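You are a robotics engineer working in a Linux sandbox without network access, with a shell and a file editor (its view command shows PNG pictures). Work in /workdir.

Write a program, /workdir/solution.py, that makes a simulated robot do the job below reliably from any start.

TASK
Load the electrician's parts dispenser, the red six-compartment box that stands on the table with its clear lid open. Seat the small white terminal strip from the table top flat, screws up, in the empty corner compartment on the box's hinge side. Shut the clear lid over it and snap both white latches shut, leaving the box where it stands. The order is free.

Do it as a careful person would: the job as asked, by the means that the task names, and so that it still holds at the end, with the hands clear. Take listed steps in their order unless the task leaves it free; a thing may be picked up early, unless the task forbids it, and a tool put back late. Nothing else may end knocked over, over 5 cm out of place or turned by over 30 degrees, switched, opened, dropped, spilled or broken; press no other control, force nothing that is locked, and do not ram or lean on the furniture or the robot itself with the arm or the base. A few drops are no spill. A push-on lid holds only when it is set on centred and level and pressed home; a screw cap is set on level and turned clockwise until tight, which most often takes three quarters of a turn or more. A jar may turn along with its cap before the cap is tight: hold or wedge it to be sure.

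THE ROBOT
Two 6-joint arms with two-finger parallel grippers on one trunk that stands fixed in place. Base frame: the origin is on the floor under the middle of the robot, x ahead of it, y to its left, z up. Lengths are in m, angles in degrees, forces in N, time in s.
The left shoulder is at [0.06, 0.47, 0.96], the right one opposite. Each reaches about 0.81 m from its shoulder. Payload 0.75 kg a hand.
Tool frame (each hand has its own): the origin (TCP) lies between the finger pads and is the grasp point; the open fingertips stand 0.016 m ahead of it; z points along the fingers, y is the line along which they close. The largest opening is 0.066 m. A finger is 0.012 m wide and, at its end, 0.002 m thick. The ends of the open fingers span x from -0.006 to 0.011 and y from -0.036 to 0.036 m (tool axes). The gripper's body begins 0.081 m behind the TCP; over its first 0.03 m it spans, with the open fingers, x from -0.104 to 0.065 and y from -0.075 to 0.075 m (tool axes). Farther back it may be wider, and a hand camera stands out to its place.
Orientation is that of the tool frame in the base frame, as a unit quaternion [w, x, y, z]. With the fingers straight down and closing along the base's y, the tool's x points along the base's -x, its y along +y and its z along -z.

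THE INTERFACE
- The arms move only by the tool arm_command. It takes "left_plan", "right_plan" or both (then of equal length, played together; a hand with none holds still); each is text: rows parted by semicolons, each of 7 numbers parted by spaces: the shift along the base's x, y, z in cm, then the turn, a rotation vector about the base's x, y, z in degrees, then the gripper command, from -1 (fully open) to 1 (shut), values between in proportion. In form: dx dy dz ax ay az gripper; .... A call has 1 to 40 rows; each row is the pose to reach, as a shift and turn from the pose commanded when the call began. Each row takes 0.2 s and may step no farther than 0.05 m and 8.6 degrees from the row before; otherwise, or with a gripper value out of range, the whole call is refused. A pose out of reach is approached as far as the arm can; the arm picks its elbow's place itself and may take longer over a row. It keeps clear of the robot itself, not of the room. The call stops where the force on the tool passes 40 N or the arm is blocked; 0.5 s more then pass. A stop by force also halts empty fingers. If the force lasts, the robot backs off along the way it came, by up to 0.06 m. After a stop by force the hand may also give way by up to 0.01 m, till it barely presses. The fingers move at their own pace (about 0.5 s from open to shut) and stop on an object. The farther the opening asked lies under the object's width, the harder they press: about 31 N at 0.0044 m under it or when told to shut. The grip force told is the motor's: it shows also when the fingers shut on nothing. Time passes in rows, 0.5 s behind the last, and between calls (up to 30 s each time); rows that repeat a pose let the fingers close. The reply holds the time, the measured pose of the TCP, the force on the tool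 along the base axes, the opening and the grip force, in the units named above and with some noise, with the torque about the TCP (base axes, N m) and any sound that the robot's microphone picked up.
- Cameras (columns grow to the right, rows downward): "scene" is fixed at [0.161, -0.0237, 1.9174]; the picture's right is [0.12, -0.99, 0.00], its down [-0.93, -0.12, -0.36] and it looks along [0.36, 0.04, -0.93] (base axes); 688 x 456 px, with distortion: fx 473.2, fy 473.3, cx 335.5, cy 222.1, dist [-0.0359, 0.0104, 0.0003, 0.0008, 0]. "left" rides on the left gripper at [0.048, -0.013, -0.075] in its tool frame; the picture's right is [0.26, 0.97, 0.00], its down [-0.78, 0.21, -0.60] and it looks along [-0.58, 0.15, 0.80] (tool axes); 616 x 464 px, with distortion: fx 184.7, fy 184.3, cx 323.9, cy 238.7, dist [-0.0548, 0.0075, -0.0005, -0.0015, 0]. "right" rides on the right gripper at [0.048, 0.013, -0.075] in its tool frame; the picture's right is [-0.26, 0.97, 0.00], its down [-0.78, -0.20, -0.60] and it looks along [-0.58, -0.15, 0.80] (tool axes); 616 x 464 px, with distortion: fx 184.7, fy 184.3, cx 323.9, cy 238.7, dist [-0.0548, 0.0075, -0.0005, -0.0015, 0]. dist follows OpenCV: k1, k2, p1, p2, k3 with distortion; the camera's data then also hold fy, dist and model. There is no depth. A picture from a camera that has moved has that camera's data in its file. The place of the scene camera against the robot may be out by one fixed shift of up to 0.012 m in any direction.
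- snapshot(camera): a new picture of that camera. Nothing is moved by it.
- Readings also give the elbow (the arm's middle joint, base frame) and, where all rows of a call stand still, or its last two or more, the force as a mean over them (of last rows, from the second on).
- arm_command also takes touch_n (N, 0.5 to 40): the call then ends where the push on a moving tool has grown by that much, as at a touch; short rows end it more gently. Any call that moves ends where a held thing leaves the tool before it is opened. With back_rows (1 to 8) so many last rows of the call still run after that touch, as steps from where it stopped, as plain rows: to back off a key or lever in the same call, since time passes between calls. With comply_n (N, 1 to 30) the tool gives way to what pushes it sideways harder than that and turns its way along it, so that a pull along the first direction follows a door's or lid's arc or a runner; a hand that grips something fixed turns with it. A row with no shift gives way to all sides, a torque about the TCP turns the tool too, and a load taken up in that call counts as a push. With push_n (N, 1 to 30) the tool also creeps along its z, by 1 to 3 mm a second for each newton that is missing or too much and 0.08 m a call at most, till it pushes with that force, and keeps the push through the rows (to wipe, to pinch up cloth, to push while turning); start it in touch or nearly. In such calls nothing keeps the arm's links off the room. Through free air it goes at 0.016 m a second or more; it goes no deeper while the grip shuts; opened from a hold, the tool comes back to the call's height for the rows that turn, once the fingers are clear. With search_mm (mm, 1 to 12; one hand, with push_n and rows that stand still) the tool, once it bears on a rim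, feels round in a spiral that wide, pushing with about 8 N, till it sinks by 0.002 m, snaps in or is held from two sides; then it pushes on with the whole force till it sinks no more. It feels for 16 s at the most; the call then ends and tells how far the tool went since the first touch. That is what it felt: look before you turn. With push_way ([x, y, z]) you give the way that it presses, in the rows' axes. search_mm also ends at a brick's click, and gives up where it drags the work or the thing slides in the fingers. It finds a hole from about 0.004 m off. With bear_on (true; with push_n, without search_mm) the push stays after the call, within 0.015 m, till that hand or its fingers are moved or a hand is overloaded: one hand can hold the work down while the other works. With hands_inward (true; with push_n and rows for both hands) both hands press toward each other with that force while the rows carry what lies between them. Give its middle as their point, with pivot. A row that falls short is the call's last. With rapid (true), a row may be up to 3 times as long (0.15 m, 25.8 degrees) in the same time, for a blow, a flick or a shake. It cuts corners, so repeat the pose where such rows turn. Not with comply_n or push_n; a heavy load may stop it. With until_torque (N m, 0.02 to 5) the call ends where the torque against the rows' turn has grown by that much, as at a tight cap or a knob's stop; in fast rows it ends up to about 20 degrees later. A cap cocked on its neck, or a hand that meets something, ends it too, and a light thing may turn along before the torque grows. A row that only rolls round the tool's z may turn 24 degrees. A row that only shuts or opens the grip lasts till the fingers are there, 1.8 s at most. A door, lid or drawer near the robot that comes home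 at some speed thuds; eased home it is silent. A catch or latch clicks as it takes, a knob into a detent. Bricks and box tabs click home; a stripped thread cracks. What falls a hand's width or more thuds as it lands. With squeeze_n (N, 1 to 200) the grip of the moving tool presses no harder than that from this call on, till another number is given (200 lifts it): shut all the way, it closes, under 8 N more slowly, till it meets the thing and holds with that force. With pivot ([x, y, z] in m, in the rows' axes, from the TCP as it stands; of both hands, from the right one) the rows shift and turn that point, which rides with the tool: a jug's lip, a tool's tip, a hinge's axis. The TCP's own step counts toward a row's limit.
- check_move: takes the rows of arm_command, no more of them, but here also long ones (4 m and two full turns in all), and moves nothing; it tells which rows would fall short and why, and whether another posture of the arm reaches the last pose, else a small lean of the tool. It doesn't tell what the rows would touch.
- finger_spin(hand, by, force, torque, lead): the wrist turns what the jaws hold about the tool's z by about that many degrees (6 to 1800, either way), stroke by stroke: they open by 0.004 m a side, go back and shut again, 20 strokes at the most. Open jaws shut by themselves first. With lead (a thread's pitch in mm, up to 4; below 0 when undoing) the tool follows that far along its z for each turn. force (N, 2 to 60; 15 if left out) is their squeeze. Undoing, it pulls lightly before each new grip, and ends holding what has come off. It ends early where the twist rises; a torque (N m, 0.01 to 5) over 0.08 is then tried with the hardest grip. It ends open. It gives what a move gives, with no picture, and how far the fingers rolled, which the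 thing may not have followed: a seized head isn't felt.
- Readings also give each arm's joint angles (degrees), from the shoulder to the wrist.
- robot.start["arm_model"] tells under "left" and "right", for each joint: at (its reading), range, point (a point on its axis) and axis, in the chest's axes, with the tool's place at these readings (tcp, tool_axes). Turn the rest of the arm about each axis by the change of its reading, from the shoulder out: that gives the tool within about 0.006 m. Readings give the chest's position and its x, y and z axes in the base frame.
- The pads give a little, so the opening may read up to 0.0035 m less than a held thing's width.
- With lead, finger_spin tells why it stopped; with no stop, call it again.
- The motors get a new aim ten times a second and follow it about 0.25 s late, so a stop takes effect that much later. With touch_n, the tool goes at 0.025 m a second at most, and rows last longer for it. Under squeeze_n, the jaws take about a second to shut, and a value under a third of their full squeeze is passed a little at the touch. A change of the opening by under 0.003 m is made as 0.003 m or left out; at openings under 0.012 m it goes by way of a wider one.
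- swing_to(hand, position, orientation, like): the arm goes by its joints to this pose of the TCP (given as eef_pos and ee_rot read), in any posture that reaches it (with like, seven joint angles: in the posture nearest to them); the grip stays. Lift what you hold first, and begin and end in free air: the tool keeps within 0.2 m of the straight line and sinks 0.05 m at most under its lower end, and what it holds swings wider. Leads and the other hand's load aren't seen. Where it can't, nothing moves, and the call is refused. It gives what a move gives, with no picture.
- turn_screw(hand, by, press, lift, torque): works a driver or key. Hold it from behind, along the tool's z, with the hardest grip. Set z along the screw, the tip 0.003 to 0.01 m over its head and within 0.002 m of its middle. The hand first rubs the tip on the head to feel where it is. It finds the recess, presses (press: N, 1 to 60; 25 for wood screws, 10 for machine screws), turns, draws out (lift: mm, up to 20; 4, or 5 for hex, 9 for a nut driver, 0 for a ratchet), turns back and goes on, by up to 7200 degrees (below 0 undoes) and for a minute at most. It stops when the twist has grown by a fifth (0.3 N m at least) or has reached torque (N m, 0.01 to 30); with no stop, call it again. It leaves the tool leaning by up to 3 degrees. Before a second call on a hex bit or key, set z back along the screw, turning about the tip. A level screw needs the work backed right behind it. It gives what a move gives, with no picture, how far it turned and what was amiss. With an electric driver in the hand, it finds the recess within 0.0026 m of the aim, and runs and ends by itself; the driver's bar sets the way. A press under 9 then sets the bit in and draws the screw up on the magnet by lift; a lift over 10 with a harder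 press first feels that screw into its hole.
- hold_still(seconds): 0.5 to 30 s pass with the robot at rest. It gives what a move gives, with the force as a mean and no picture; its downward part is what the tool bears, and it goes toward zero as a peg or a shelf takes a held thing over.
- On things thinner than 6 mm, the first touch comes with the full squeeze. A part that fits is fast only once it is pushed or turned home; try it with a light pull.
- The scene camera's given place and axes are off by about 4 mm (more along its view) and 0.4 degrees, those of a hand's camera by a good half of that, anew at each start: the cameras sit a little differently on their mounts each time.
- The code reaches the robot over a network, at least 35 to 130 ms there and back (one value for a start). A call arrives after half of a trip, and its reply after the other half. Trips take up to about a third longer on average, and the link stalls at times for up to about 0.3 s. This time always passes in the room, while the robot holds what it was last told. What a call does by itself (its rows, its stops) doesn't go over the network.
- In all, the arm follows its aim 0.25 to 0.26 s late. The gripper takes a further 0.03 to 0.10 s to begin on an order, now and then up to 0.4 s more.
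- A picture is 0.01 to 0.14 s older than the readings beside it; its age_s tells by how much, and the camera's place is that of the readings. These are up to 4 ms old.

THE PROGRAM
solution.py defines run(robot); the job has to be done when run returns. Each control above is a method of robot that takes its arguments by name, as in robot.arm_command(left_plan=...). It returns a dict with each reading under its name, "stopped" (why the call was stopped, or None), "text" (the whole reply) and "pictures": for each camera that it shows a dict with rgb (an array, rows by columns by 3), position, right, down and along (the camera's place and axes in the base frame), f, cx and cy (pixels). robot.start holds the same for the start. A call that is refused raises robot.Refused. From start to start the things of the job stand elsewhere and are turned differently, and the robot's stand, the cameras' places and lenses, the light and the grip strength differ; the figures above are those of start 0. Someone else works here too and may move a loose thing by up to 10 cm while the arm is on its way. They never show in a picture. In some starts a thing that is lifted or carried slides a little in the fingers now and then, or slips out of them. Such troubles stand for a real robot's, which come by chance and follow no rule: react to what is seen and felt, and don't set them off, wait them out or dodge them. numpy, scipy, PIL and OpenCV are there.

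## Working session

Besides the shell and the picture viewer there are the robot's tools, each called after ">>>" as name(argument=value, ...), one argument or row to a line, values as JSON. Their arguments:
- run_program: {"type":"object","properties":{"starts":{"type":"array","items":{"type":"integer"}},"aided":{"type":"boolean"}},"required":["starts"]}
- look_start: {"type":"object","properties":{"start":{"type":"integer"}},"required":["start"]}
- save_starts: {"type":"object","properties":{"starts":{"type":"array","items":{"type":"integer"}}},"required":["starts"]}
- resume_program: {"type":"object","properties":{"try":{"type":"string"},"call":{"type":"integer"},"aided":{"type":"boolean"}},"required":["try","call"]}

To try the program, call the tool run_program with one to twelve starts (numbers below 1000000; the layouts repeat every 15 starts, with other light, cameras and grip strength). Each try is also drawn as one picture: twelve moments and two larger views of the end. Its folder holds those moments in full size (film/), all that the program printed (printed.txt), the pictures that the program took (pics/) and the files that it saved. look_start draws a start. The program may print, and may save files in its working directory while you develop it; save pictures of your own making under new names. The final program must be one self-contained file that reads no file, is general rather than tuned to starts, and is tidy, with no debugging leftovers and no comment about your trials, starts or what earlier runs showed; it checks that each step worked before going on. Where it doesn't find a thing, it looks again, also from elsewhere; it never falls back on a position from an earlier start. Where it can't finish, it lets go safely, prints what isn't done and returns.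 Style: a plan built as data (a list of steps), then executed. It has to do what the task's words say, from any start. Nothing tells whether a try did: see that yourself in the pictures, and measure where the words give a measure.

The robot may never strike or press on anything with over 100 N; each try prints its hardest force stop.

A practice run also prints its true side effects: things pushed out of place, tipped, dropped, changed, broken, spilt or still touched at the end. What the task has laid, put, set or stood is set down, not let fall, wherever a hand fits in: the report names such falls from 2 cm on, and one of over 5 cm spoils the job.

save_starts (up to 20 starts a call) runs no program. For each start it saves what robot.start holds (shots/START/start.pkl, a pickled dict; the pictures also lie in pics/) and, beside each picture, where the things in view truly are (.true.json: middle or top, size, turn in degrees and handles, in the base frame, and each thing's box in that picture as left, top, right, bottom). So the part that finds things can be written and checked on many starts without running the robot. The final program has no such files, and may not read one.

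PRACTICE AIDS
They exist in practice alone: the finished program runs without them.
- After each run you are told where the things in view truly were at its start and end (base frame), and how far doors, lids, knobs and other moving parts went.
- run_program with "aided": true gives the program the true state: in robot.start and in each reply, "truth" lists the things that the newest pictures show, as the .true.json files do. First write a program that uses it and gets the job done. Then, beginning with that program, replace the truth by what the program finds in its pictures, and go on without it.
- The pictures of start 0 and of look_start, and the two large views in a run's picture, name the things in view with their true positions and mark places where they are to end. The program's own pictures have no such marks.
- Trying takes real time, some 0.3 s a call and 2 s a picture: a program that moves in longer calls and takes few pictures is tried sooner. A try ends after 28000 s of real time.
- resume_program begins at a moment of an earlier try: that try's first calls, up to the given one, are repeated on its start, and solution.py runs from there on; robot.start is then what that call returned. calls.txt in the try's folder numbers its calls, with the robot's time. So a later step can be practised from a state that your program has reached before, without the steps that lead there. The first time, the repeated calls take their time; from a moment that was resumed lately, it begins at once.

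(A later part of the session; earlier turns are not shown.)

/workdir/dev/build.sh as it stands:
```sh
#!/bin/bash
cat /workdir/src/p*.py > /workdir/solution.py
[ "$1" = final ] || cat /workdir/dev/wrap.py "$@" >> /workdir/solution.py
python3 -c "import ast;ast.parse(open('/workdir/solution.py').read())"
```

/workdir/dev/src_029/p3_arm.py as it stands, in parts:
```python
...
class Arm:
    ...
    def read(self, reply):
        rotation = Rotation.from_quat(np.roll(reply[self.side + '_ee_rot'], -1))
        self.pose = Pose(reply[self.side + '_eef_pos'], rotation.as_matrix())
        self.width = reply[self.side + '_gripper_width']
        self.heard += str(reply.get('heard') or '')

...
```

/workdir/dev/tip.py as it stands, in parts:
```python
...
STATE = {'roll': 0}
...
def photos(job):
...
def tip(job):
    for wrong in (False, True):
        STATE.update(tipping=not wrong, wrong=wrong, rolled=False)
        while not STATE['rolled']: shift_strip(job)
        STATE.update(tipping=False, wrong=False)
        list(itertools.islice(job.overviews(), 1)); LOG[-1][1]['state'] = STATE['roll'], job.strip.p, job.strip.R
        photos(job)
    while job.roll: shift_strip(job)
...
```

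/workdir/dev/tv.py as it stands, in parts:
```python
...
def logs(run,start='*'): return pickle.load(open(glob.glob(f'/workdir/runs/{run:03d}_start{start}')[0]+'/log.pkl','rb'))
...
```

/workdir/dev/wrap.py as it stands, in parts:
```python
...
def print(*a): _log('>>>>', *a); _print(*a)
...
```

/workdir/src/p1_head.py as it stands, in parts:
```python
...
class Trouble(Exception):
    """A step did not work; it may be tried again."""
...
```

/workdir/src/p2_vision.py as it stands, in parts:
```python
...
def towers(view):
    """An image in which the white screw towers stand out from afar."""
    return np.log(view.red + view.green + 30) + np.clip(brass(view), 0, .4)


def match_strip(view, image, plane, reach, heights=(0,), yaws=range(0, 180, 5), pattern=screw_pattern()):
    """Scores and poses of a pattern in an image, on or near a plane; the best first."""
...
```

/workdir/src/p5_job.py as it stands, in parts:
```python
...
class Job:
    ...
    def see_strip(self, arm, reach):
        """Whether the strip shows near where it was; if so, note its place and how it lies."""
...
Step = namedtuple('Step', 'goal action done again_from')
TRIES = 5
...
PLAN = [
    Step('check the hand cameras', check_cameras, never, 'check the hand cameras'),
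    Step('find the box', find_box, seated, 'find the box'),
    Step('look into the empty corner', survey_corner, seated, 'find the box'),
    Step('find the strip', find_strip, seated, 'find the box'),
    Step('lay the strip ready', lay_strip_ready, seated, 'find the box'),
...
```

```bash
cd /workdir; cat src/p3_arm.py src/p4_grasp.py
```

```text
# ---------------------------------------------------------------- the arms

UPPER_ARM, FOREARM, HAND, ELBOW_OFFSET = .3059, .3, .1997, 11.31
JOINT_RANGE = np.array([[-170, -100, 2, -174.5, 6, -174.5], [170, 68, 160, 174.5, 125, 174.5]])
SPARE_A_DEGREE = .0015
FOLDED, LOOKOUT = [-15, 85, 0, 110], [10, 55, 0, 90, 170]
STIFFNESS = np.array([4, 4, 4, 1, 1.5, 1])  # N m a degree
DEAD_BAND = np.array([.05, .12, .12, .1, .12, .2])


class Arm:
    """An arm with its gripper and camera. Its soft joints are aimed ahead of their goals."""

    def __init__(self, robot, side):
        self.robot, self.side = robot, side
        self.mirror = np.array([-1, 1, 1, -1, 1, -1]) if side == 'left' else np.ones(6)
        self.shoulder = np.array([.06, -.47 * self.mirror[0], .96])
        self.heard = ''
        self.read(robot.start)
        self.home, self.opening = self.pose, FULL_OPENING
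        self.aim, self.load, self.trim = self.joints(self.pose), np.zeros(6), np.zeros((2, 6))
        self.camera = self.pose.inverse() @ View(robot.start['pictures'][side]).camera
        self.mount = np.zeros(3)

    def read(self, reply):
        rotation = Rotation.from_quat(np.roll(reply[self.side + '_ee_rot'], -1))
        self.pose = Pose(reply[self.side + '_eef_pos'], rotation.as_matrix())
        self.width = reply[self.side + '_gripper_width']
        self.heard += str(reply.get('heard') or '')

    def place(self, joints):
        """The tool pose at these joint angles."""
        base, shoulder, elbow, roll, bend, spin = joints * self.mirror
        upper = about('z', base) @ about('y', shoulder + ELBOW_OFFSET)
        fore = about('z', base) @ about('y', shoulder + elbow)
        R = fore @ about('z', roll) @ about('y', bend) @ about('z', spin)
        return Pose(self.shoulder + UPPER_ARM * upper[:, 2] + FOREARM * fore[:, 2] + HAND * R[:, 2], R)

    def joints(self, pose):
        """The joint angles for a tool pose, with the elbow up."""
        wrist = pose @ (-HAND * UP) - self.shoulder
        base, slope, span = heading(wrist), angle_between(wrist, UP), norm(wrist)
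        upper = slope - corner(UPPER_ARM, span, FOREARM)
        fore = slope + corner(FOREARM, span, UPPER_ARM)
        R = (about('z', base) @ about('y', fore)).T @ pose.R
        return self.mirror * [base, upper - ELBOW_OFFSET, fore - upper + ELBOW_OFFSET,
                              heading(R[:, 2]), angle_between(R[:, 2], UP), heading([-R[2, 0], R[2, 1]])]

    def slack(self, pose):
        """How much farther the arm could stretch."""
        return UPPER_ARM + FOREARM - .001 - norm(pose @ (-HAND * UP) - self.shoulder)

    def spare(self, poses):
        """The reach that is left over as the arm goes through poses; below 0 if it cannot."""
        slack = min(map(self.slack, poses))
        if slack < -.005:
            return slack
        joints = np.array([self.joints(pose) for pose in poses])
        if (abs(np.diff(joints, axis=0)) > 120).any():
            return -1.
        return min(slack, SPARE_A_DEGREE * np.minimum(joints - JOINT_RANGE[0], JOINT_RANGE[1] - joints).min())

    def lead(self, joints, way):
        """How far each joint's aim has to lie from its goal, for sag and for friction."""
        radius = norm((self.place(joints).p - self.shoulder)[:2])
        sag = np.array([0, -.3 - 1.85 * radius, -.55, 0, 0, 0])
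        friction = np.array([.18, .35 + 1.3 * radius, .45, .17, .3, .3])
        return sag + way * friction + (way < 0) * self.trim[0] + (way > 0) * self.trim[1]

    def pressing(self, joints, force):
        """The further change of aim that makes the tool press down with a force."""
        heights = np.array([self.place(joints + change).p[2] for change in .01 * np.eye(6)])
        return -force * (heights - self.place(joints).p[2]) / np.radians(.01) / STIFFNESS

    def follow(self, path, opening=None, step=.02, press=0, rest=0, free=True):
        """Go through poses. With free, nothing is touched, so what is missed trims the lead."""
        poses = route([self.pose, *path], step)
        if self.spare(poses) < -.005:
            raise Trouble('a pose is out of reach')
        self.opening = self.opening if opening is None else opening
        aim, passed, way = self.aim - self.load, self.joints(self.pose), np.zeros(6)
        self.load, rows = self.pressing(passed, press), [self.place(self.aim)]
        for goal in map(self.joints, poses[1:]):
            moves = abs(goal - passed) > DEAD_BAND
            way, passed = np.where(moves, np.sign(goal - passed), way), np.where(moves, goal, passed)
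            aim = np.clip(np.where(way != 0, goal + self.lead(goal, way), aim), *JOINT_RANGE)
            rows += rows[-1].steps_to(self.place(aim + self.load), step + .012, 8)
        self.play(rows + rows[-1:] * rest)
        if free and self.slack(self.pose) > .012:
            miss = .6 * np.clip(goal - self.joints(self.pose), -.6, .6)
            self.trim = np.clip(self.trim + miss * [way < 0, way > 0], -1, 1)

    def play(self, rows):
        """Send rows of poses; the first is the pose that is commanded now."""
        grip = 1 - 2 * self.opening / FULL_OPENING
        for first in range(0, len(rows) - 1, 40):
            start, *part = rows[first:first + 41]
            changes = (start.change_to(row) * [100, 100, 100, 1, 1, 1] for row in part)
            plan = ';'.join(' '.join(f'{value:.3f}' for value in (*change, grip)) for change in changes)
            reply = self.robot.arm_command(**{self.side + '_plan': plan})
            self.read(reply)
            if reply['stopped']:
                joints = self.joints(self.pose)
                self.aim, self.load = joints + self.lead(joints, np.zeros(6)), np.zeros(6)
                raise Stopped(f'the {self.side} arm was stopped: {reply["stopped"]}')
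            self.aim = self.joints(part[-1])

    def grip(self, opening):
        self.opening = opening
        self.play([self.place(self.aim)] * 5)

    def swing(self, joints):
        aim = joints + self.lead(joints, np.zeros(6))
        pose = self.place(aim)
        reply = self.robot.swing_to(hand=self.side, position=pose.p.tolist(), like=np.insert(aim, 2, 0).tolist(),
                                    orientation=np.roll(Rotation.from_matrix(pose.R).as_quat(), 1).tolist())
        self.read(reply)
        self.aim, self.load = aim, np.zeros(6)
        if reply['stopped']:
            raise Stopped(f'the {self.side} arm was stopped: {reply["stopped"]}')

    def folded(self, pose):
        joints = self.joints(pose)
        return np.array([joints[0], *FOLDED, joints[5]])

    def travel(self, pose):
        """Go to a far pose by way of the folded posture, high and near the robot."""
        if self.spare([pose]) < 0:
            raise Trouble('a pose is out of reach')
        for joints in (self.folded(self.pose), self.folded(pose), self.joints(pose)):
            if abs(joints - self.joints(self.pose)).max() > 5:
                self.swing(joints)

    def go(self, pose, opening=None):
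        """Go to a pose in free air, straight if it is near."""
        if abs(self.joints(pose) - self.joints(self.pose)).max() > 30:
            self.travel(pose)
        self.follow([pose], opening)

    def withdraw(self, pose):
        """Go away from the work to a pose, setting off anew where the move is stopped."""
        for _ in range(3):
            with suppress(Stopped):
                return self.follow([pose], step=.008, free=False)
        raise Trouble(f'the {self.side} arm cannot withdraw')

    def park(self, back=0.):
        """Take the hand out of the way, first backing it out along its fingers."""
        if norm(self.pose.p - self.home.p) > .03:
            for pose in (self.pose.backed(back), self.pose.backed(back / 2)):
                if back and self.spare([pose]) > 0:
                    self.withdraw(pose)
                    break
            self.travel(self.home)

    def lower(self, poses, lag):
        """Go down through poses till something makes the hand lag this far behind."""
        for pose in poses:
            if pose.p[2] < self.pose.p[2]:
                with suppress(Stopped):
                    self.follow([pose], free=False)
            if self.pose.p[2] - pose.p[2] > lag:
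                return

    def look(self):
        view = View(self.robot.snapshot(camera=self.side)['pictures'][self.side])
        self.pose = view.camera @ self.camera.inverse()
        view.camera = view.camera.shifted(self.pose.R @ self.mount)
        return view

    def calibrate(self):
        """Measure how the camera sits, turning the hand till the open fingers show against something light."""
        for bend, spin in ((0, 0), (30, 0), (15, 70), (15, -70), (50, 0), (30, 140), (30, -140)):
            if bend:
                self.swing(self.folded(self.home) * [1, 1, 1, 1, 1, 0] + [0, 0, 0, 0, -bend, spin])
            change = measure_mount(self.look(), self.pose)
            if change is not None:
                self.mount = self.mount + change
                return
        raise Trouble(f'the {self.side} camera does not show the fingers clearly')


# ---------------------------------------------------------------- choosing grasps

HOVER, GRASP_HEIGHT, GRASP_AHEAD, NOSE_UP = .1, .004, .018, 11
GRASP_OPENING, LOOSE, AMPLE, ENTRY = .04, .021, .02, .014
STRIP_LEVEL = -.034  # the screw heads on the table, from the middle of the rim
STRIP_MIDDLE = np.array([0, 0, -STRIP_HEIGHT / 2])
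STRIP_CORNERS = np.array(list(itertools.product((-.03, 0, .03), (-.009, .009), (-STRIP_HEIGHT, 0))))
BOX_BLOCKS = np.array([[[-BOX_X, -BOX_Y, -.05], [.075, BOX_Y, 0]],
                       [[-.098, -.076, -.03], [-BOX_X, -.048, .006]],
                       [[-.098, .048, -.03], [-BOX_X, .076, .006]],
                       [[.066, -BOX_Y, 0], [.08, BOX_Y, LID_LENGTH]]])


def gripper_hull(opening):
    """Points on the fingers, their rail and the cameras, in the tool frame."""
    points = []
    for s in (-1, 1):
        for depth in np.arange(0, .076, .015):
            y = s * (opening / 2 + min(.003 + .4 * depth, .027))
            points += [[TIP[0] + k * min(.0046 + .35 * depth, .028), y, TIP[2] - depth] for k in (-1, 1)]
        points += itertools.product((-.018, .018), (s * .05, s * .075), (-.075, -.098))
        points += [[x, s * .021, z] for x, z in ((.066, -.082), (.05, -.066), (-.05, -.095),
                                                 (-.08, -.096), (-.104, -.102), (-.107, -.13))]
    return np.array(points)


def clearance(box, poses, points):
    """How near to the box and its open lid some points come as they ride through poses."""
    local = box.inverse() @ np.concatenate([pose @ points for pose in poses])
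    outside = np.maximum(np.maximum(BOX_BLOCKS[:, :1] - local, local - BOX_BLOCKS[:, 1:]), 0)
    return np.linalg.norm(outside, axis=2).min()


class Grasp:
    """A way to hold the strip: across its width (side about 0 or 180) or end to end (side 90 or 270)."""

    def __init__(self, arm, side, tilt, ahead=0., roll=0, swivel=0):
        self.arm, self.side = arm, side
        along, across = about('z', side)[:2, 0]
        endwise = side % 180 == 90
        self.opening = FULL_OPENING if endwise else GRASP_OPENING
        self.widths = (.055, .063) if endwise else (.013, .021 + .018 * abs(across))
        height = GRASP_HEIGHT - STRIP_HEIGHT + .0046 * abs(np.sin(np.radians(tilt)))
        self.tool = tool_at([ahead * np.sign(along), 0, height], leaning(side, tilt))
        self.roll = Pose(STRIP_MIDDLE, about('z', swivel) @ turn(-roll * self.tool.R[:, 1])) @ Pose(-STRIP_MIDDLE)
        self.hull = gripper_hull(self.opening)
        # Leaning back, the camera sees the screws at a shallow angle; end to end, the fingers have little play.
        self.awkwardness = .0002 * max(tilt, -2.5 * tilt) + .015 * abs(across)

    def margin(self, box, strip):
        """The reach and room to spare as the hand comes to the strip and leaves it."""
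        poses = [(strip @ self.tool).backed(k * HOVER) for k in (0, .3, .6, 1)]
        spare = self.arm.spare(poses)
        if spare < 0:
            return spare
        low, high = self.arm.joints(poses[-1]), self.arm.folded(poses[-1])
        poses += [self.arm.place(low + k * (high - low)) for k in (.12, .24, .36)]
        return min(spare, clearance(box, poses, self.hull) - .003, AMPLE)

    def carrying_margin(self, box, way):
        """The reach and room to spare as the hand takes the strip along a way."""
        strips = route(way, .02)
        tools = [strip @ self.tool for strip in strips]
        return min(self.arm.spare(tools), clearance(box, tools, self.hull) - .003,
                   clearance(box, strips, STRIP_CORNERS) - .002)


def over_cell(arm, box, point, middle, azimuth, slack):
    """The steepest tool pose, clear of the lid and with this slack, that holds the strip's middle at a point."""
    hull, steep, flat, found = gripper_hull(STRIP_WIDTH), 31, 52, None
    while flat - steep > .01:
        tilt = (steep + flat) / 2
        tool = tool_at(point, leaning(azimuth, tilt), middle)
        if (tool @ hull)[:, 0].max() < HINGE[0] - .004 and arm.slack(box @ tool) > slack:
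            flat, found = tilt, box @ tool
        else:
            steep = tilt
    return found


def cell_entry(arm, box, cell, middle, azimuth):
    """Tool poses down in the cell and over it, between which the elbow stays as it is; or None."""
    low = over_cell(arm, box, cell - .022 * UP, middle, azimuth, .005)
    high = low and over_cell(arm, box, cell + ENTRY * UP, middle, azimuth, arm.slack(low))
    return high and (low, high)


def carrying_way(start, above):
    """Tool poses from a grasp to over the cell, so high that even a dangling strip clears the box."""
    end = above.backed(.066)
    return [start.backed(.035), start.backed((start.p[2] - end.p[2]) / start.R[2, 2]), end]


def seatings(arm, box, cell):
    """The best azimuths for the strip across the cell, each with its tilt and its tool pose above."""
    middle, found = Grasp(arm, 0, 36 - NOSE_UP, GRASP_AHEAD).tool.inverse() @ STRIP_MIDDLE, []
    for azimuth in range(-50, -29, 2):
        low, high = cell_entry(arm, box, cell, middle, azimuth) or (None, None)
        if low and arm.spare([high.backed(.066), high, low]) > .0025:
            tilt = angle_between(low.R[:, 2], -box.R[:, 2])
            found.append((tilt + .04 * (azimuth + 40) ** 2, azimuth, tilt, high))
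    return [seating[1:] for seating in sorted(found) if seating[0] < min(found)[0] + 2.5]


def seating_grasp(arm, box, strip, options):
    """The best grasp with which the strip can go straight into the cell: merit, grasp and azimuth."""
    best = 0, None, None
    for (azimuth, tilt, above), side, change in itertools.product(options, (0, 180), (0, 3, -3, 6)):
        grasp = Grasp(arm, side, tilt - NOSE_UP + change, GRASP_AHEAD)
        tool = strip @ grasp.tool
        merit = grasp.margin(box, strip) * (1 - .03 * abs(change))
        if merit > best[0] and abs(wrap(heading(tool.R[:, 0]) - heading(above.R[:, 0]))) < 75:
            lifting = grasp.carrying_margin(box, [strip, strip.shifted(-HOVER * tool.R[:, 2])])
            if lifting > .004 and arm.spare(route(carrying_way(tool, above), .03)) > 0:
                best = merit, grasp, azimuth
    return best


def table_shifts(box, xs, ys):
    """Shifts from the box to spots on the table around it."""
    return [about('z', heading(box.R[:, 0])) @ [x, y, STRIP_LEVEL] for x in xs for y in ys]


def staging_places(arm, box, options):
    """Places on the table from which the strip can go into the cell: merit, shift from the box and yaw."""
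    shifts = table_shifts(box, (-.07, -.095, -.12), (-.16, -.185, -.21, -.23))
    for shift, offset in itertools.product(shifts, (-30, -18, 18, 30)):
        yaw = heading(box.p + shift - arm.shoulder) + offset
        merit = seating_grasp(arm, box, Pose(box.p + shift, about('z', yaw)), options)[0]
        if merit > .006:
            yield from ((merit - .03 * norm(shift[:2]), shift, yaw + flip) for flip in (0, 180))


def rolling_places(box, grasps):
    """Places on the table where the strip can be rolled over with one of these grasps."""
    shifts = table_shifts(box, (-.11, -.135), (-.13, -.165, -.2, -.225))
    for shift, grasp, offset in itertools.product(shifts, grasps, (0, 25, -25, 180, 155, 205)):
        yaw = heading(box.p + shift - grasp.arm.shoulder) + offset
        strip = Pose(box.p + shift, about('z', yaw))
        merit = min(grasp.margin(box, strip), grasp.margin(box, strip @ grasp.roll))
        if merit > .012:
            yield 3 * merit - .03 * norm(shift[:2]), shift, yaw


def roomy_places(box, strip):
    """Places near the strip, as it is turned now, with room around them."""
    for azimuth in range(0, 360, 30):
        end = strip.shifted(.06 * about('z', azimuth)[:, 0])
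        if clearance(box, [end], STRIP_CORNERS) > .04:
            yield -.5 * norm(end.p - box @ [-.14, -.2, 0]), end.p - box.p, heading(strip.R[:, 0])


def staging_move(grasps, box, strip, places):
    """One of these grasps and a way just over the table that take the strip to one of these places; or None."""
    moves = []
    for grasp, margin in [(grasp, grasp.margin(box, strip)) for grasp in grasps]:
        for merit, shift, yaw in places if margin > 0 else []:
            end = Pose([*(box.p + shift)[:2], strip.p[2]], about('z', yaw - heading(strip.R[:, 0])) @ strip.R)
            spare = min(grasp.arm.spare([end @ grasp.roll @ grasp.tool]), AMPLE)
            if spare > .003:
                moves.append((merit + 2 * margin + spare - grasp.awkwardness, grasp, end @ grasp.roll))
    for lift in (.016, .075, .005):
        found = []
        for merit, grasp, end in sorted(moves, key=lambda move: -move[0])[:100]:
            way = [strip, strip.shifted(lift * UP), end.shifted(lift * UP), end]
            margin = min(grasp.margin(box, end), grasp.carrying_margin(box, way))
            if margin > .002:
                found.append((merit + 2 * margin, grasp, way))
        if found:
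            return max(found, key=lambda move: move[0])[1:]
    return None
```

```bash
cd /workdir; cat src/p5_job.py
```

```text
# ---------------------------------------------------------------- the job

class Job:
    """The robot, and what is known of the things so far."""

    def __init__(self, robot):
        self.robot = robot
        self.left, self.right = Arm(robot, 'left'), Arm(robot, 'right')
        self.box = self.surveyed_box = self.cell = self.strip = None
        self.roll = 0  # how the strip lies: screws up, 90 with the screws toward its y, or 180
        self.seatings = self.grasp = self.azimuth = None
        self.holder = self.hold = None
        self.way_back = []
        self.seated = self.lid_shut = False
        self.latched = {-1: False, 1: False}

    def overviews(self):
        """Pictures of the table from above: the scene camera's, then some from the raised hands."""
        self.left.park()
        self.right.park()
        yield View(self.robot.snapshot(camera='scene')['pictures']['scene'])
        for arm in (self.right, self.left):
            for base in (35, 55):
                arm.travel(arm.place(np.array([base, *LOOKOUT])))
                yield arm.look()
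            arm.park()

    def glance(self, arm):
        """Take a picture and, if it shows the box well enough, note where that is."""
        view = arm.look()
        self.box = track_box(view, self.box) or self.box
        return view

    def see_box(self, arm):
        before, view = self.box, self.glance(arm)
        if self.box is before:
            raise Trouble('the box is not where it was')
        return view

    def see_strip(self, arm, reach):
        """Whether the strip shows near where it was; if so, note its place and how it lies."""
        view, yaws = self.glance(arm), range(0, 180, 5) if reach > .02 else (-5, 0, 5)
        strip, roll = track_strip(view, self.strip, reach, yaws), 0
        if strip is None or angle_between(strip.R[:, 2], UP) > 25:
            strip, roll = track_fallen_strip(view, self.strip, reach, yaws)
        if strip:
            self.strip, self.roll = strip, roll
        return strip is not None

    def feel_strip(self, grasp):
        if not grasp.widths[0] < grasp.arm.width < grasp.widths[1]:
            raise Trouble('the strip is not in the fingers')

    def see_hold(self, view):
        """Check that the left hand still has the strip much as it took it."""
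        self.feel_strip(self.grasp)
        strip = track_strip(view, self.left.pose @ self.hold, .01, (0,))
        if strip is None:
            raise Trouble('the strip has moved in the fingers')
        self.hold = self.left.pose.inverse() @ strip

    def see_seated(self, view):
        """Whether the strip lies flat, screws up, on the floor of its cell."""
        expected = self.box @ Pose(self.cell + (FLOOR + STRIP_HEIGHT) * UP, about('z', -45))
        for strip in filter(None, (track_strip(view, expected, .015, dark=dark) for dark in (False, True))):
            offset, slope = (strip.p - expected.p) @ self.box.R, angle_between(strip.R[:, 2], self.box.R[:, 2])
            if abs(offset[2]) < .006 and norm(offset) < .025 and slope < 9:
                return True
        return False


# ---------------------------------------------------------------- steps: looking around

def check_cameras(job):
    job.left.calibrate()
    job.right.calibrate()


def find_box(job):
    for view in job.overviews():
        box = search_box(view)
        if box and view.shows(view.project(box @ BOX_EDGES[0])).all() and not lid_is_shut(view, box):
            break
    else:
        raise Trouble('the box was not found')
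    job.box = box
    if job.cell is None:
        side = min((-1, 1), key=lambda side: contents(view, box, side))
        job.cell = np.array([CELL_X, side * CELL_Y - .0015, 0])


def survey_corner(job):
    arm, point = job.left, job.box @ job.cell
    job.right.park()
    arm.travel(tool_at(point + .03 * UP, leaning(heading(point - arm.shoulder) - 8, 38)).backed(.06))
    job.see_box(arm)
    arm.follow([tool_at(job.box @ job.cell + .02 * UP, arm.pose.R).backed(.035)], .03)
    job.seated = job.see_seated(job.see_box(arm))
    job.surveyed_box, job.seatings = job.box, seatings(arm, job.box, job.cell)
    arm.follow([arm.pose.backed(.04)])
    if not job.seatings:
        raise Trouble('the empty corner is out of reach')


def find_strip(job):
    for view in job.overviews():
        for height in (0, -.02, .02):
            job.strip = search_strip(view, Pose(job.box.p + (STRIP_LEVEL + height) * UP), .42)
            if job.strip:
                return
    raise Trouble('the strip was not found')


# ---------------------------------------------------------------- steps: handling the strip

def hover(job, grasp):
    """Bring the open hand over the strip and see where it lies now."""
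    (job.right if grasp.arm is job.left else job.left).park()
    for back, opening in ((HOVER, FULL_OPENING), (.07, grasp.opening)):
        grasp.arm.go((job.strip @ grasp.tool).backed(back), opening)
        if job.see_strip(grasp.arm, .05):
            return
    raise Trouble('the strip is not where it was')


def take(job, grasp):
    """Come down on the strip, looking as the hand nears, and close on it."""
    arm = grasp.arm
    for back in (.05, .025, 0):
        if grasp.margin(job.box, job.strip) < -.002:
            raise Trouble('the strip cannot be taken this way')
        expected = job.strip
        arm.follow([(expected @ grasp.tool).backed(back)], grasp.opening, step=.012)
        if not job.see_strip(arm, .015) or norm((job.strip.p - expected.p)[:2]) > .005 + .12 * back:
            raise Trouble('the strip has moved')
    job.holder, job.way_back = arm, [arm.pose]
    arm.grip(0)
    job.hold = arm.pose.inverse() @ job.strip
    job.feel_strip(grasp)


def release(job, play):
    arm = job.holder
    with suppress(Stopped):
        arm.follow([arm.pose], free=False)
    job.holder = None
    arm.grip(min(arm.width + play, FULL_OPENING))


def set_down(job, pose):
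    """Lower the holding hand till the strip rests on the table, at about this tool pose, and let go."""
    arm = job.holder
    arm.lower((pose.shifted(height * UP) for height in np.arange(.012, -.035, -.004)), .007)
    job.strip = (arm.pose @ job.hold).levelled()
    release(job, .022)
    arm.withdraw(arm.pose.backed(HOVER))


def strip_is_ready(job):
    """Whether the left hand can take the strip to the box as it lies; if so it now hovers there."""
    for needed in (.004, .002):
        merit, job.grasp, job.azimuth = seating_grasp(job.left, job.box, job.strip, job.seatings)
        if job.roll or merit < needed:
            return False
        hover(job, job.grasp)
    return not job.roll and job.grasp.margin(job.box, job.strip) > 0


def shifts(job):
    """Grasps for the strip and places to take it to; the most useful first."""
    arms, tilts = (job.right, job.left), range(-35, 46, 5)
    square = [Grasp(*kind) for kind in itertools.product(arms, (0, 180, 90, 270), tilts)]
    if job.roll:
        sides = (270, 90) if job.roll == 180 else (270,)
        rolling = [Grasp(arm, side, 35, roll=70, swivel=swivel)
                   for arm, side, swivel in itertools.product(arms, sides, (0, 50, -50))]
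        yield rolling, [(0, job.strip.p - job.box.p, heading(job.strip.R[:, 0]))]
        yield square, list(rolling_places(job.box, rolling))
    else:
        yield square, list(staging_places(job.left, job.surveyed_box, job.seatings))
    skew = itertools.product(arms, (0, 15, -15, 30, -30, 180, 165, 195, 150, 210), tilts, (0, .018, -.018))
    yield [Grasp(*kind) for kind in skew], list(roomy_places(job.box, job.strip))


def plan_shift(job, like=None):
    for grasps, places in shifts(job):
        alike = [grasp for grasp in grasps if like and (grasp.arm, grasp.side) == (like.arm, like.side)]
        move = staging_move(alike, job.box, job.strip, places) or staging_move(grasps, job.box, job.strip, places)
        if move:
            return move
    raise Trouble('no way was found to take the strip to the box')


def shift_strip(job):
    """Move the strip with either hand: screws up, out of a tight spot, or to a place that suits the left hand."""
    grasp, _ = plan_shift(job)
    hover(job, grasp)
    grasp, way = plan_shift(job, grasp)
    hover(job, grasp)
    take(job, grasp)
    grasp.arm.follow([job.strip.shifted(way[1].p - way[0].p) @ grasp.tool, way[2] @ grasp.tool])
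    job.feel_strip(grasp)
    set_down(job, way[-1] @ grasp.tool)
    job.see_strip(grasp.arm, .03)
    job.strip = job.strip.levelled()


def lay_strip_ready(job):
    for _ in range(8):
        if strip_is_ready(job):
            return
        shift_strip(job)
    raise Trouble('the strip lies awkwardly for the left hand')


def pick_strip(job):
    take(job, job.grasp)


def entry_pose(job):
    """The left tool's pose that holds the strip just over its cell."""
    poses = cell_entry(job.left, job.box, job.cell, job.hold @ STRIP_MIDDLE, job.azimuth)
    if poses is None:
        raise Trouble('the empty corner is out of reach')
    return poses[1]


def carry_strip(job):
    arm, job.box = job.left, job.surveyed_box
    for pose in carrying_way(arm.pose, entry_pose(job)):
        arm.follow([pose])
        job.way_back.append(pose)
        job.see_hold(arm.look())


def descent(job, heights):
    """Tool poses that take the strip straight down its cell with the elbow as it is."""
    arm = job.left
    for height in heights:
        yield over_cell(arm, job.box, job.cell + height * UP, job.hold @ STRIP_MIDDLE,
                        job.azimuth, max(arm.slack(arm.pose), .003)) or arm.pose


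def lower_into_cell(job):
    """Lower the strip into its cell as far as the fingers fit; whether it went in."""
    arm = job.left
    for back in (.012, 0):
        arm.follow([entry_pose(job).backed(back)], step=.008)
        job.see_hold(job.see_box(arm))
    job.way_back[4:] = [arm.pose]
    for heights, lag, needed in (((.006, .002, -.002, -.006), .012, .002), ((-.013, -.017, -.021, -.025), .009, -.012)):
        arm.lower(descent(job, heights), lag)
        job.see_hold(job.glance(arm))
        if (job.box.inverse() @ arm.pose @ job.hold @ STRIP_MIDDLE)[2] > needed:
            arm.withdraw(job.way_back[4])
            return False
    return True


def leave_cell(job):
    """Let go and back out, with the fingers off the cell's walls lest they take the box along."""
    arm, job.holder = job.left, None
    start, level = arm.pose, job.box.p[2]
    for _ in range(6):
        arm.grip(LOOSE + .003)
        free = arm.width > LOOSE + .001
        arm.grip(min(arm.width - .001, LOOSE))
        arm.withdraw(arm.pose.backed(.02) if free else arm.pose.shifted(.005 * UP))
        job.glance(arm)
        if job.box.p[2] > level + .008:
            arm.withdraw(start)
            arm.grip(arm.width - .003)
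            arm.withdraw(start.shifted(.008 * UP))
        elif free:
            break
    arm.withdraw(start.backed(.07))


def seat_strip(job):
    arm = job.left
    job.see_box(arm)
    arm.follow([entry_pose(job).backed(.03)], step=.01)
    job.see_hold(job.see_box(arm))
    if not any(lower_into_cell(job) for _ in range(3)):
        raise Trouble('the strip did not go down into the corner')
    leave_cell(job)
    job.seated = job.see_seated(job.see_box(arm))
    if not job.seated:
        raise Trouble('the strip does not lie flat in the corner')


def put_back(job):
    """Lay the strip where it was taken from, on an arc that flattens it if it dangles."""
    arm, way = job.holder, job.way_back
    ahead = unit(np.cross(UP, way[0].R[:, 1]))
    ahead *= np.sign(ahead @ way[0].R[:, 2])
    while len(way) > 2:
        arm.withdraw(way[-1])
        way.pop()
    if len(way) > 1:
        arm.follow([way[0].shifted(.056 * ((np.cos(angle) - 1) * ahead + np.sin(angle) * UP))
                    for angle in np.radians(np.arange(75, 14, -15))], step=.008, free=False)
        way.pop()
    set_down(job, way[0])


# ---------------------------------------------------------------- steps: the lid and the latches

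# Stages of pinching a latch shut: the tool's lean, the fingers' gap, the opening asked, the press on the lid.
# The lean falls as the grip builds up, so that the outer finger also lifts the latch's tab.
PINCH = [(25, .066, .066, 4), (25, .058, .058, 6), (22, .054, .054, 6), (20, .05, .05, 8), (19, .046, .046, 11),
         (18, .043, .043, 14), (15, .042, .04, 16), (12, .042, .037, 17), (9, .042, .034, 18), (6, .042, .031, 19),
         (3, .042, .031, 19), (0, .042, .031, 19)]


def lid_pose(box, angle, lift=0., y=.085):
    """The tool pose with the fingers on either side of the lid's left edge, the lid at this angle."""
    lid = box @ Pose(HINGE, about('y', angle))
    along = box.R @ leaning(-68, 68)[:, 2]
    across = unit(np.cross(along, np.cross(along, lid.R[:, 2])))
    return tool_at(lid @ [-.115, y, lift], np.c_[np.cross(across, along), across, along])


def latch_pose(box, side, lean=25, gap=FULL_OPENING):
    """The tool pose with one fingertip on the shut lid and the other ahead of a latch's plate."""
    R = box.R @ about('y', -lean) @ about('x', -27) @ leaning(-90, 0)
    return tool_at(box @ [-.044, side * LATCH_Y, .003], R, TIP_CORNER - [0, gap / 2, 0])


def look_over_box(job):
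    """See the box from above its front, from one place after another, and whether its lid is shut."""
    arm = job.left
    for side, lean, back in ((-1, 25, .07), (-1, 12, .12), (1, 25, .12), (1, 12, .17)):
        arm.go(latch_pose(job.box, side, lean).backed(back), FULL_OPENING)
        view = arm.look()
        box = track_box(view, job.box) or back > .1 and search_box(view)
        if box:
            job.box, job.lid_shut = box, lid_is_shut(view, box)
            return
    raise Trouble('the box was not found')


def shut_lid(job):
    """Take the lid's edge loosely between the fingers, lead it down and slide out from under it."""
    arm = job.left
    arm.grip(.044)
    arm.travel(lid_pose(job.box, 92).backed(.07))
    for back in (.06, .035):
        job.see_box(arm)
        arm.follow([lid_pose(job.box, 92).backed(back)])
    job.glance(arm)
    arm.follow([lid_pose(job.box, 92)], step=.01)
    arm.follow([lid_pose(job.box, angle) for angle in (88, 84, 80)], .024, step=.01, free=False)
    job.glance(arm)
    for start, end in ((75, 55), (50, 35), (30, 6)):
        arm.follow([lid_pose(job.box, angle, .0135) for angle in np.linspace(start, end, 6)], step=.01, free=False)
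        job.glance(arm)
    arm.follow([lid_pose(job.box, 0, .016, y) for y in (.096, .125)], step=.003, free=False)
    arm.follow([arm.pose.shifted(job.box.R @ [-.03, .02, .08])])
    look_over_box(job)
    if not job.lid_shut:
        raise Trouble('the lid is still open')


def pinch_latch(job, side):
    """Press on the lid and draw the latch toward that finger; whether it clicked."""
    arm = job.left
    arm.heard = ''
    with suppress(Stopped):
        for lean, gap, opening, press in PINCH:
            arm.follow([latch_pose(job.box, side, lean, gap)], opening, press=press, rest=1, free=False)
            if 'click' in arm.heard:
                break
    with suppress(Stopped):
        arm.grip(arm.width + .002)
        arm.follow([arm.pose], rest=1, free=False)
    arm.follow([arm.pose.backed(.006)], .05, step=.003, free=False)
    return 'click' in arm.heard


def snap_latch(job, side):
    arm = job.left
    arm.go(latch_pose(job.box, side).backed(.06), FULL_OPENING)
    job.see_box(arm)
    for back in (.03, .008):
        arm.follow([latch_pose(job.box, side).backed(back)], step=.01)
        job.glance(arm)
    arm.follow([latch_pose(job.box, side)], step=.004, free=False)
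    clicked = pinch_latch(job, side)
    arm.withdraw(arm.pose.backed(.045))
    view = job.glance(arm)
    job.latched[side] = clicked and latch_is_over(view, job.box, side)
    if not job.latched[side]:
        raise Trouble('the latch has not taken')


def clear_hands(job):
    """Put down what is held, and take both hands away."""
    if job.holder and job.holder.width > .008:
        put_back(job)
    if job.holder:
        release(job, .018)
    for arm in (job.left, job.right):
        arm.park(.07)


# ---------------------------------------------------------------- the plan

Step = namedtuple('Step', 'goal action done again_from')
TRIES = 5


def seated(job):
    return job.seated


def never(job):
    return False


PLAN = [
    Step('check the hand cameras', check_cameras, never, 'check the hand cameras'),
    Step('find the box', find_box, seated, 'find the box'),
    Step('look into the empty corner', survey_corner, seated, 'find the box'),
    Step('find the strip', find_strip, seated, 'find the box'),
    Step('lay the strip ready', lay_strip_ready, seated, 'find the box'),
    Step('pick up the strip', pick_strip, seated, 'find the box'),
    Step('carry the strip', carry_strip, seated, 'find the box'),
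    Step('seat the strip', seat_strip, seated, 'find the box'),
    Step('look over the box', look_over_box, never, 'look over the box'),
    Step('shut the lid', shut_lid, lambda job: job.lid_shut, 'look over the box'),
    Step('snap the right latch', lambda job: snap_latch(job, -1), lambda job: job.latched[-1], 'look over the box'),
    Step('snap the left latch', lambda job: snap_latch(job, 1), lambda job: job.latched[1], 'look over the box'),
    Step('take the hands away', clear_hands, never, 'take the hands away'),
]


def attempt(job, goal, action):
    """Whether an action went well."""
    try:
        action(job)
    except (Trouble, job.robot.Refused) as trouble:
        print(f'Could not {goal}: {trouble}.')
        return False
    return True


def run(robot):
    job, goals = Job(robot), [step.goal for step in PLAN]
    index, failures = 0, dict.fromkeys(goals, 0)
    while index < len(PLAN):
        step = PLAN[index]
        if step.done(job) or attempt(job, step.goal, step.action):
            index += 1
            continue
        failures[step.goal] += 1
        clear = any(attempt(job, 'let go and back off', clear_hands) for _ in range(4))
        if not clear or failures[step.goal] == TRIES:
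            print('Not done:', ', '.join(left.goal for left in PLAN[index:] if not left.done(job)) + '.')
            return
        index = goals.index(step.again_from)
    print('Done: the strip is seated, the lid is shut and both latches have clicked.')
```

```bash
cd /workdir/dev; cat tip.py; echo ------; cat t40.py; echo ------; cat t44.py; echo -----; cat t39.py; echo ----; cat ed.py; cat pm.py; cat sum.py
```

```text
# ======== harness: roll the strip all the way round, with its state known from the moves
STATE = {'roll': 0}
def known_fallen(view, guess, reach, yaws):
    image, heights, roll = np.log(view.blue + 25), np.arange(-.024, .025, .008), STATE['roll']
    if not roll: return None, 0
    strip = match_strip(view, towers(view), guess, reach, heights, yaws)[0][1]
    if strip.R[:, 0] @ guess.R[:, 0] < 0: strip = strip @ Pose(R=about('z', 180))
    for share in (.7, .25, .1):
        pattern = body_pattern(strip.inverse() @ view.camera.p, roll)
        score, strip = match_strip(view, image, strip, .035 * share, share * heights, share * np.arange(-10, 11, 5), pattern)[0]
    _log('      known', roll, round(score, 2), _d(guess, strip)); LOG[-1][1]['state'] = roll, guess.p, guess.R
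    return strip, roll
track_fallen_strip = known_fallen
def photos(job):
    rng = np.random.default_rng(int(job.strip.p[0] * 1e5)); n = 0
    for arm in (job.right, job.left):
        G = [Grasp(arm, side, tilt) for side in (0, 180, 90, 270) for tilt in range(-35, 46, 10)]
        G = [g for g in G if g.margin(job.box, job.strip) > .006]
        (job.right if arm is job.left else job.left).park()
        for i in sorted(rng.permutation(len(G))[:4]):
            for back in (.1, .04):
                arm.go((job.strip @ G[i].tool).backed(back), FULL_OPENING if back > .05 else G[i].opening); job.see_strip(arm, .05)
            arm.follow([arm.pose.backed(.06)])
_set_down = set_down
def set_down(job, pose):
    before = job.strip; _set_down(job, pose); z = (job.holder or LAST['grasp'].arm) and LAST['grasp'].roll.R[2, 2]
    if z < .9:
        side, roll = LAST['grasp'].side, STATE['roll']
        if roll == 0: STATE['roll'], flip = 90, side == 270
        elif roll == 180: STATE['roll'], flip = 90, side == 90
        else: STATE['roll'], flip = (180 if STATE.get('wrong') else 0), False
        if flip: job.strip = job.strip @ Pose(R=about('z', 180))
        STATE['rolled'] = True
LAST = {}; _take = take
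def take(job, grasp): LAST['grasp'] = grasp; _take(job, grasp)
_shifts = shifts
def shifts(job):
    roll, strip = job.roll, job.strip
    if STATE.get('tipping') and not roll: job.roll = 180
    if STATE.get('wrong'):
        arms = (job.right, job.left); square = [Grasp(*kind) for kind in itertools.product(arms, (0, 180, 90, 270), range(-35, 46, 5))]
        rolling = [Grasp(arm, 90, 35, roll=70, swivel=s) for arm in arms for s in (0, 50, -50)]
        out = [(rolling, [(0, job.strip.p - job.box.p, heading(job.strip.R[:, 0]))]), (square, list(rolling_places(job.box, rolling)))]
    else: out = list(_shifts(job))
    job.roll = roll
    return out
def tip(job):
    for wrong in (False, True):
        STATE.update(tipping=not wrong, wrong=wrong, rolled=False)
        while not STATE['rolled']: shift_strip(job)
        STATE.update(tipping=False, wrong=False)
        list(itertools.islice(job.overviews(), 1)); LOG[-1][1]['state'] = STATE['roll'], job.strip.p, job.strip.R
        photos(job)
    while job.roll: shift_strip(job)
PLAN[4:] = [Step('tip', tip, never, 'tip'), PLAN[-1]]; TRIES = 1
------
from tv import *
import tv
# t40.py run:start ... : the fallen-strip tracker on hover and take pictures
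for a in sys.argv[1:]:
    r,s=map(int,a.split(':')); T=None
    for t,d in logs(r,s):
        for x in d.get('truth') or []:
            if x['name']=='terminal strip': T=x
        if not d.get('pictures') or 'see_strip' not in t: continue
        c=list(d['pictures'])[0]; v=View(d['pictures'][c]); 
        if 'mounts' in d: v.camera=v.camera
        g=Pose(*d['job']['strip']); t0=time.time(); reach=.015 if 'take' in t else .05
        p,roll=track_fallen_strip(v,g,reach,range(0,180,5) if reach>.02 else (-5,0,5))
        eye=v.camera.p-T['centre']
        print(a,d['n'],c[0],'tilt',T['tilt'],'yaw',T['yaw'],'dist',round(norm(eye)*1e3),'off',round(angle_between(eye,UP)),SHOW[-1],roll,p and (((p.p-T['centre'])*1e3).round(1).tolist(),round(heading(p.R[:,0]))),'%.1fs'%(time.time()-t0))
------
from tv import *
ims=[]
for a in sys.argv[1:]:
  r,s=map(int,a.split(':')); T=None; L=logs(r,s)
  for k,(t,d) in enumerate(L):
    for x in d.get('truth') or []:
        if x['name']=='terminal strip': T=x
    if not d.get('pictures') or T['tilt']<45 or 'see_strip' not in t and 'scene' not in d['pictures']: continue
    c=list(d['pictures'])[0]; v=View(d['pictures'][c]); p=v.project(np.array(T['centre'])); r=int(v.focal[0]*.055/norm(v.camera.p-T['centre']))
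    im=cv2.getRectSubPix(np.clip(v.rgb,0,255).astype(np.uint8),(2*r,2*r),(float(p[0]),float(p[1])))
    im=cv2.resize(im,(200,200),interpolation=cv2.INTER_CUBIC); cv2.putText(im,f"{d['n']} {c[0]} t{T['tilt']}",(3,14),0,.45,(0,0,255),1); ims.append(im)
savemont(ims,7)
-----
from tv import *
from scipy.optimize import minimize
def lying(roll):
    height=STRIP_WIDTH if roll%180 else STRIP_HEIGHT
    return Pose((height/2-STRIP_HEIGHT)*UP,about('x',-roll))@Pose(-STRIP_MIDDLE)
G=.0005
X,Y=np.meshgrid(np.arange(-76,77)*G,np.arange(-50,51)*G); P=np.stack([X,Y,0*X],-1)
def look(eye,roll,D):
    bw,bh,tr,hr,hz,web=D
    pts=lying(roll).inverse()@(P[...,None,:]+((eye-P)/eye[2])[...,None,:]*np.arange(.00275,-.015,-.0005)[:,None])
    x,y,z=abs(pts[...,0]%PITCH-PITCH/2),abs(pts[...,1]),pts[...,2]
    tower=np.hypot(x,y-.005)
    solid=(abs(pts[...,0])<.029)&(z>-.015)&(z<0)&(y<.009)&(((x<bw)|(y<web))&(z<bh)|(tower<tr))
    metal=(np.hypot(x,z-hz)<hr)&(y>.006)|(tower<.002)&(z>-.002)
    return np.take_along_axis(solid&~metal,solid.argmax(-1)[...,None],-1)[...,0].astype(np.float32)
L={d['n']:d for t,d in logs(29,125) if d.get('pictures')}
ims=[]
for n in (82,91):
    d=L[n]; v=View(list(d['pictures'].values())[0]); img=np.log(v.blue+25)
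    g=Pose([.425,.012,.895],about('z',-74))
    r=match_strip(v,towers(v),g,.03,np.arange(-.024,.025,.008) if n>82 else (0,),(-5,0,5))[0]; print(r[0],r[1].p); g=r[1]
    D=[.004,-.006,.003,.002,-.0105,.002]
    for flip in (0,180):
        h=g@Pose(R=about('z',flip))
        for it in range(2):
            pat=cv2.GaussianBlur(look(h.inverse()@v.camera.p,90,D),(0,0),1.5).ravel()
            f=lambda c:h@Pose(c[:3]*1e-3,about('z',c[3]))
            o=minimize(lambda c:-np.corrcoef(pat,v.at(img,f(c)@P).ravel())[0,1],np.zeros(4),method='Nelder-Mead',options=dict(initial_simplex=np.r_[np.zeros((1,4)),np.diag([2,4,5,3])],xatol=.1,fatol=1e-4)); h=f(o.x)
        print(n,flip,o.fun,h.p,heading(h.R[:,0]))
        top=cv2.remap(v.rgb,v.project(h@P).astype(np.float32),None,cv2.INTER_CUBIC); pat=look(h.inverse()@v.camera.p,90,D)
        im=cv2.resize(np.clip(top,0,255).astype(np.uint8),None,fx=4,fy=4,interpolation=cv2.INTER_CUBIC)
        cs=cv2.findContours((cv2.resize(pat,None,fx=4,fy=4)>.5).astype(np.uint8),cv2.RETR_LIST,cv2.CHAIN_APPROX_NONE)[0]; cv2.drawContours(im,cs,-1,(255,0,0),1); ims.append(im)
savemont(ims,2)
----
def sub(f,a,b):
    f='/workdir/src/'+[n for n in __import__('os').listdir('/workdir/src') if n.startswith(f)][0]
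    s=open(f).read(); assert s.count(a)==1,(f,s.count(a),a); open(f,'w').write(s.replace(a,b))
def between(f,a,b,new):
    f='/workdir/src/'+[n for n in __import__('os').listdir('/workdir/src') if n.startswith(f)][0]
    s=open(f).read(); i=s.index(a); j=s.index(b,i); open(f,'w').write(s[:i]+new+s[j:])
from pics import *
import os
# pm.py run:start:n ... : pictures from several tries
ims=[]; S=float(os.environ.get('Z',1)); cache={}
for a in sys.argv[1:]:
    r,s,n=map(int,a.split(':'))
    if (r,s) not in cache: cache[r,s]={d['n']:(t,d) for t,d in logs(r,s)}
    L=cache[r,s]; t,d=L[n]; v=viewof(d); nx=L.get(n+1,L[n])[1]['job']; im=draw(v,np.zeros((0,3)),S=S)
    if not os.environ.get('RAW'):
        if 'box' in nx: b=Pose(*nx['box']); draw(v,b@visible_edges(v,b)[0],im,S=S,r=3)
    if os.environ.get('CROP'):
        x0,y0,x1,y1=(int(int(k)*S) for k in os.environ['CROP'].split(',')); im=im[y0:y1,x0:x1].copy()
    cv2.putText(im,a,(5,18),0,.6,(0,0,255),2); ims.append(im)
savemont(ims,int(os.environ.get('C',2)))
import sys,glob,re
# sum.py run : a short account of each try
for d in sorted(glob.glob(f'/workdir/runs/{int(sys.argv[1]):03d}_start*'),key=lambda s:int(s.split('start')[1])):
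    L=open(d+'/trace.txt').read().split('\n'); box=[(l,re.search(r'box \[(.*?)\]',l)) for l in L if '| box' in l]
    P=[[float(x) for x in m.group(1).split()] for l,m in box]
    def at(key):
        i=[k for k,(l,m) in enumerate(box) if key in l]
        return P[i[0]-1] if i else P[-1]
    df=lambda a,b:[round((y-x)*1e3) for x,y in zip(a[:2],b[:2])]
    ev=[l.split()[0]+':'+l.split()[1].split('>')[0]+':'+w for l in L for w in ('thud','click') if re.match(r'\d',l) and w in l]
    print(d.split('/')[-1],P and ('seat',df(P[0],at('shut_lid')),'lid',df(at('shut_lid'),at('snap_latch')),'latch',df(at('snap_latch'),P[-1]),re.sub(r' +',' ',box[-1][0].split('] ang')[-1])),*ev)
    for k,l in enumerate(L):
        if l.startswith('>>>>'): print('     ',[x for x in L[:k] if re.match(r'\d',x)][-1].split()[0],l[5:])
```

```bash
cd /workdir/dev; cat > /tmp/e.py <<'EOF'
s=open('tip.py').read()
s=s.replace("""    strip = match_strip(view, towers(view), guess, reach, heights, yaws)[0][1]
""","""    strip = match_strip(view, towers(view), guess, reach, heights, yaws)[0][1] if reach > .02 else guess
""")
s=s.replace("""track_fallen_strip = known_fallen
""","""track_fallen_strip = known_fallen
_track_strip = track_strip
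def track_strip(*a, **k): return None if STATE['roll'] else _track_strip(*a, **k)
""")
s=s.replace("""def tip(job):
""","""def tip(job):
    photos(job)
""")
s=s.replace("rng.permutation(len(G))[:4]","rng.permutation(len(G))[:3]")
open('tip.py','w').write(s)
EOF
python3 /tmp/e.py; ./build.sh tip.py; cat tv.py; cat pics.py; python3 - <<'EOF'
import sys; sys.path.insert(0,'/workdir/dev')
from tv import *
for t,d in logs(30,132)[-12:]:
    for x in d.get('truth') or []:
        if x['name']=='terminal strip': print(x)
EOF
```

```text
import sys,pickle,glob,json,time
exec(''.join(open(f).read() for f in sorted(glob.glob('/workdir/src/p*.py'))))
np.set_printoptions(precision=4,suppress=True,linewidth=170)
def things(k):
    T={}
    for f in glob.glob(f'/workdir/shots/{k}/pics/*.true.json'):
        for x in json.load(open(f))['things']: T[x['name']]=x
    return T
def logs(run,start='*'): return pickle.load(open(glob.glob(f'/workdir/runs/{run:03d}_start{start}')[0]+'/log.pkl','rb'))
def draw(v,P,img=None,col=(0,255,0),S=2,r=4):
    if img is None: img=cv2.resize(np.clip(v.rgb,0,255).astype(np.uint8),None,fx=S,fy=S,interpolation=cv2.INTER_CUBIC)
    for p in v.project(P): cv2.circle(img,(int((p[0]+.5)*S*4),int((p[1]+.5)*S*4)),r,col,-1,cv2.LINE_AA,2)
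    return img
def savemont(ims,cols,out='/tmp/m.png'):
    h=max(i.shape[0] for i in ims); w=max(i.shape[1] for i in ims)
    W=np.zeros((h*((len(ims)+cols-1)//cols),w*cols,3),np.uint8)
    for k,i in enumerate(ims): W[k//cols*h:k//cols*h+i.shape[0],k%cols*w:k%cols*w+i.shape[1]]=i
    cv2.imwrite(out,W[...,::-1])
class Fake:
    def __init__(s,k): s.start=pickle.load(open(f'/workdir/shots/{k}/start.pkl','rb'))
def layout(k):
    T=things(k); s=T['terminal strip']; g=np.array(T['empty corner of the wiring compartment box']['top']); R=about('y',5.9)
    return Pose(g-R@[CELL_X,-CELL_Y,FLOOR],R),Pose([*s['centre'][:2],.895],about('z',s['yaw']))
from tv import *
# pics.py run n n n ... : pictures by call number, with the box as the job knew it
def viewof(d):
    (name,pic),=d['pictures'].items(); v=View(pic)
    if name!='scene' and d['mounts'][name]:
        S=np.array([[.26,.97,0],[-.78,.21,-.6],[-.58,.15,.8]]).T if name=='left' else np.array([[-.26,.97,0],[-.78,-.2,-.6],[-.58,-.15,.8]]).T
        v.camera=v.camera.shifted(v.camera.R@S.T@np.median(d['mounts'][name],axis=0))
    return v
if __name__=='__main__':
    L={d['n']:(t,d) for t,d in logs(int(sys.argv[1]),os.environ.get('S','*'))} if (os:=__import__('os')) else 0
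    ims=[]; a=sys.argv[2:]; S=float(os.environ.get('Z',1.5))
    for n in map(int,a):
        t,d=L[n]; v=viewof(d); nx=L.get(n+1,L[n])[1]['job']; im=draw(v,np.zeros((0,3)),S=S)
        if not os.environ.get('RAW'):
            if 'box' in nx: b=Pose(*nx['box']); draw(v,b@visible_edges(v,b)[0],im,S=S)
            if 'strip' in nx: draw(v,Pose(*nx['strip'])@SCREWS,im,(0,0,255),S=S)
        cv2.putText(im,f'{n} {t}',(5,18),0,.6,(0,0,255),2); ims.append(im)
    savemont(ims,int(os.environ.get('C',2)))
{'name': 'terminal strip', 'centre': [0.452, -0.025, 0.889], 'size': [0.06, 0.018, 0.015], 'yaw': -105.0, 'tilt': 90, 'foot_top_z': [0.88, 0.898]}
{'name': 'terminal strip', 'centre': [0.452, -0.025, 0.889], 'size': [0.06, 0.018, 0.015], 'yaw': -105.0, 'tilt': 90, 'foot_top_z': [0.88, 0.898]}
{'name': 'terminal strip', 'centre': [0.452, -0.025, 0.889], 'size': [0.06, 0.018, 0.015], 'yaw': -105.0, 'tilt': 90, 'foot_top_z': [0.88, 0.898]}
{'name': 'terminal strip', 'centre': [0.452, -0.025, 0.889], 'size': [0.06, 0.018, 0.015], 'yaw': -105.0, 'tilt': 90, 'foot_top_z': [0.88, 0.898]}
{'name': 'terminal strip', 'centre': [0.452, -0.025, 0.889], 'size': [0.06, 0.018, 0.015], 'yaw': -105.0, 'tilt': 90, 'foot_top_z': [0.88, 0.898]}
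{'name': 'terminal strip', 'centre': [0.452, -0.025, 0.889], 'size': [0.06, 0.018, 0.015], 'yaw': -105.0, 'tilt': 90, 'foot_top_z': [0.88, 0.898]}
{'name': 'terminal strip', 'centre': [0.452, -0.025, 0.889], 'size': [0.06, 0.018, 0.015], 'yaw': -105.0, 'tilt': 90, 'foot_top_z': [0.88, 0.898]}
{'name': 'terminal strip', 'centre': [0.452, -0.025, 0.889], 'size': [0.06, 0.018, 0.015], 'yaw': -105.0, 'tilt': 90, 'foot_top_z': [0.88, 0.898]}
{'name': 'terminal strip', 'centre': [0.452, -0.025, 0.889], 'size': [0.06, 0.018, 0.015], 'yaw': -105.0, 'tilt': 90, 'foot_top_z': [0.88, 0.898]}
{'name': 'terminal strip', 'centre': [0.452, -0.025, 0.889], 'size': [0.06, 0.018, 0.015], 'yaw': -105.0, 'tilt': 90, 'foot_top_z': [0.88, 0.898]}
{'name': 'terminal strip', 'centre': [0.452, -0.025, 0.889], 'size': [0.06, 0.018, 0.015], 'yaw': -105.0, 'tilt': 90, 'foot_top_z': [0.88, 0.898]}
{'name': 'terminal strip', 'centre': [0.452, -0.025, 0.889], 'size': [0.06, 0.018, 0.015], 'yaw': -105.0, 'tilt': 90, 'foot_top_z': [0.88, 0.898]}
```

```bash
cd /workdir/dev; cat > /tmp/e.py <<'EOF'
s=open('tip.py').read()
s=s.replace("""G[i].opening); job.see_strip(arm, .05)
""","""G[i].opening)
                if not job.see_strip(arm, .05): raise Trouble('lost')
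""")
s=s.replace("""def tip(job):
""","""def tip(job):
    assert not STATE['roll']
""")
s=s.replace("Step('tip', tip, never, 'tip'), PLAN[-1]]; TRIES = 1","Step('tip', tip, never, 'find the box'), PLAN[-1]]; TRIES = 3")
open('tip.py','w').write(s)
EOF
python3 /tmp/e.py; ./build.sh tip.py
```

```text
(no output)
```

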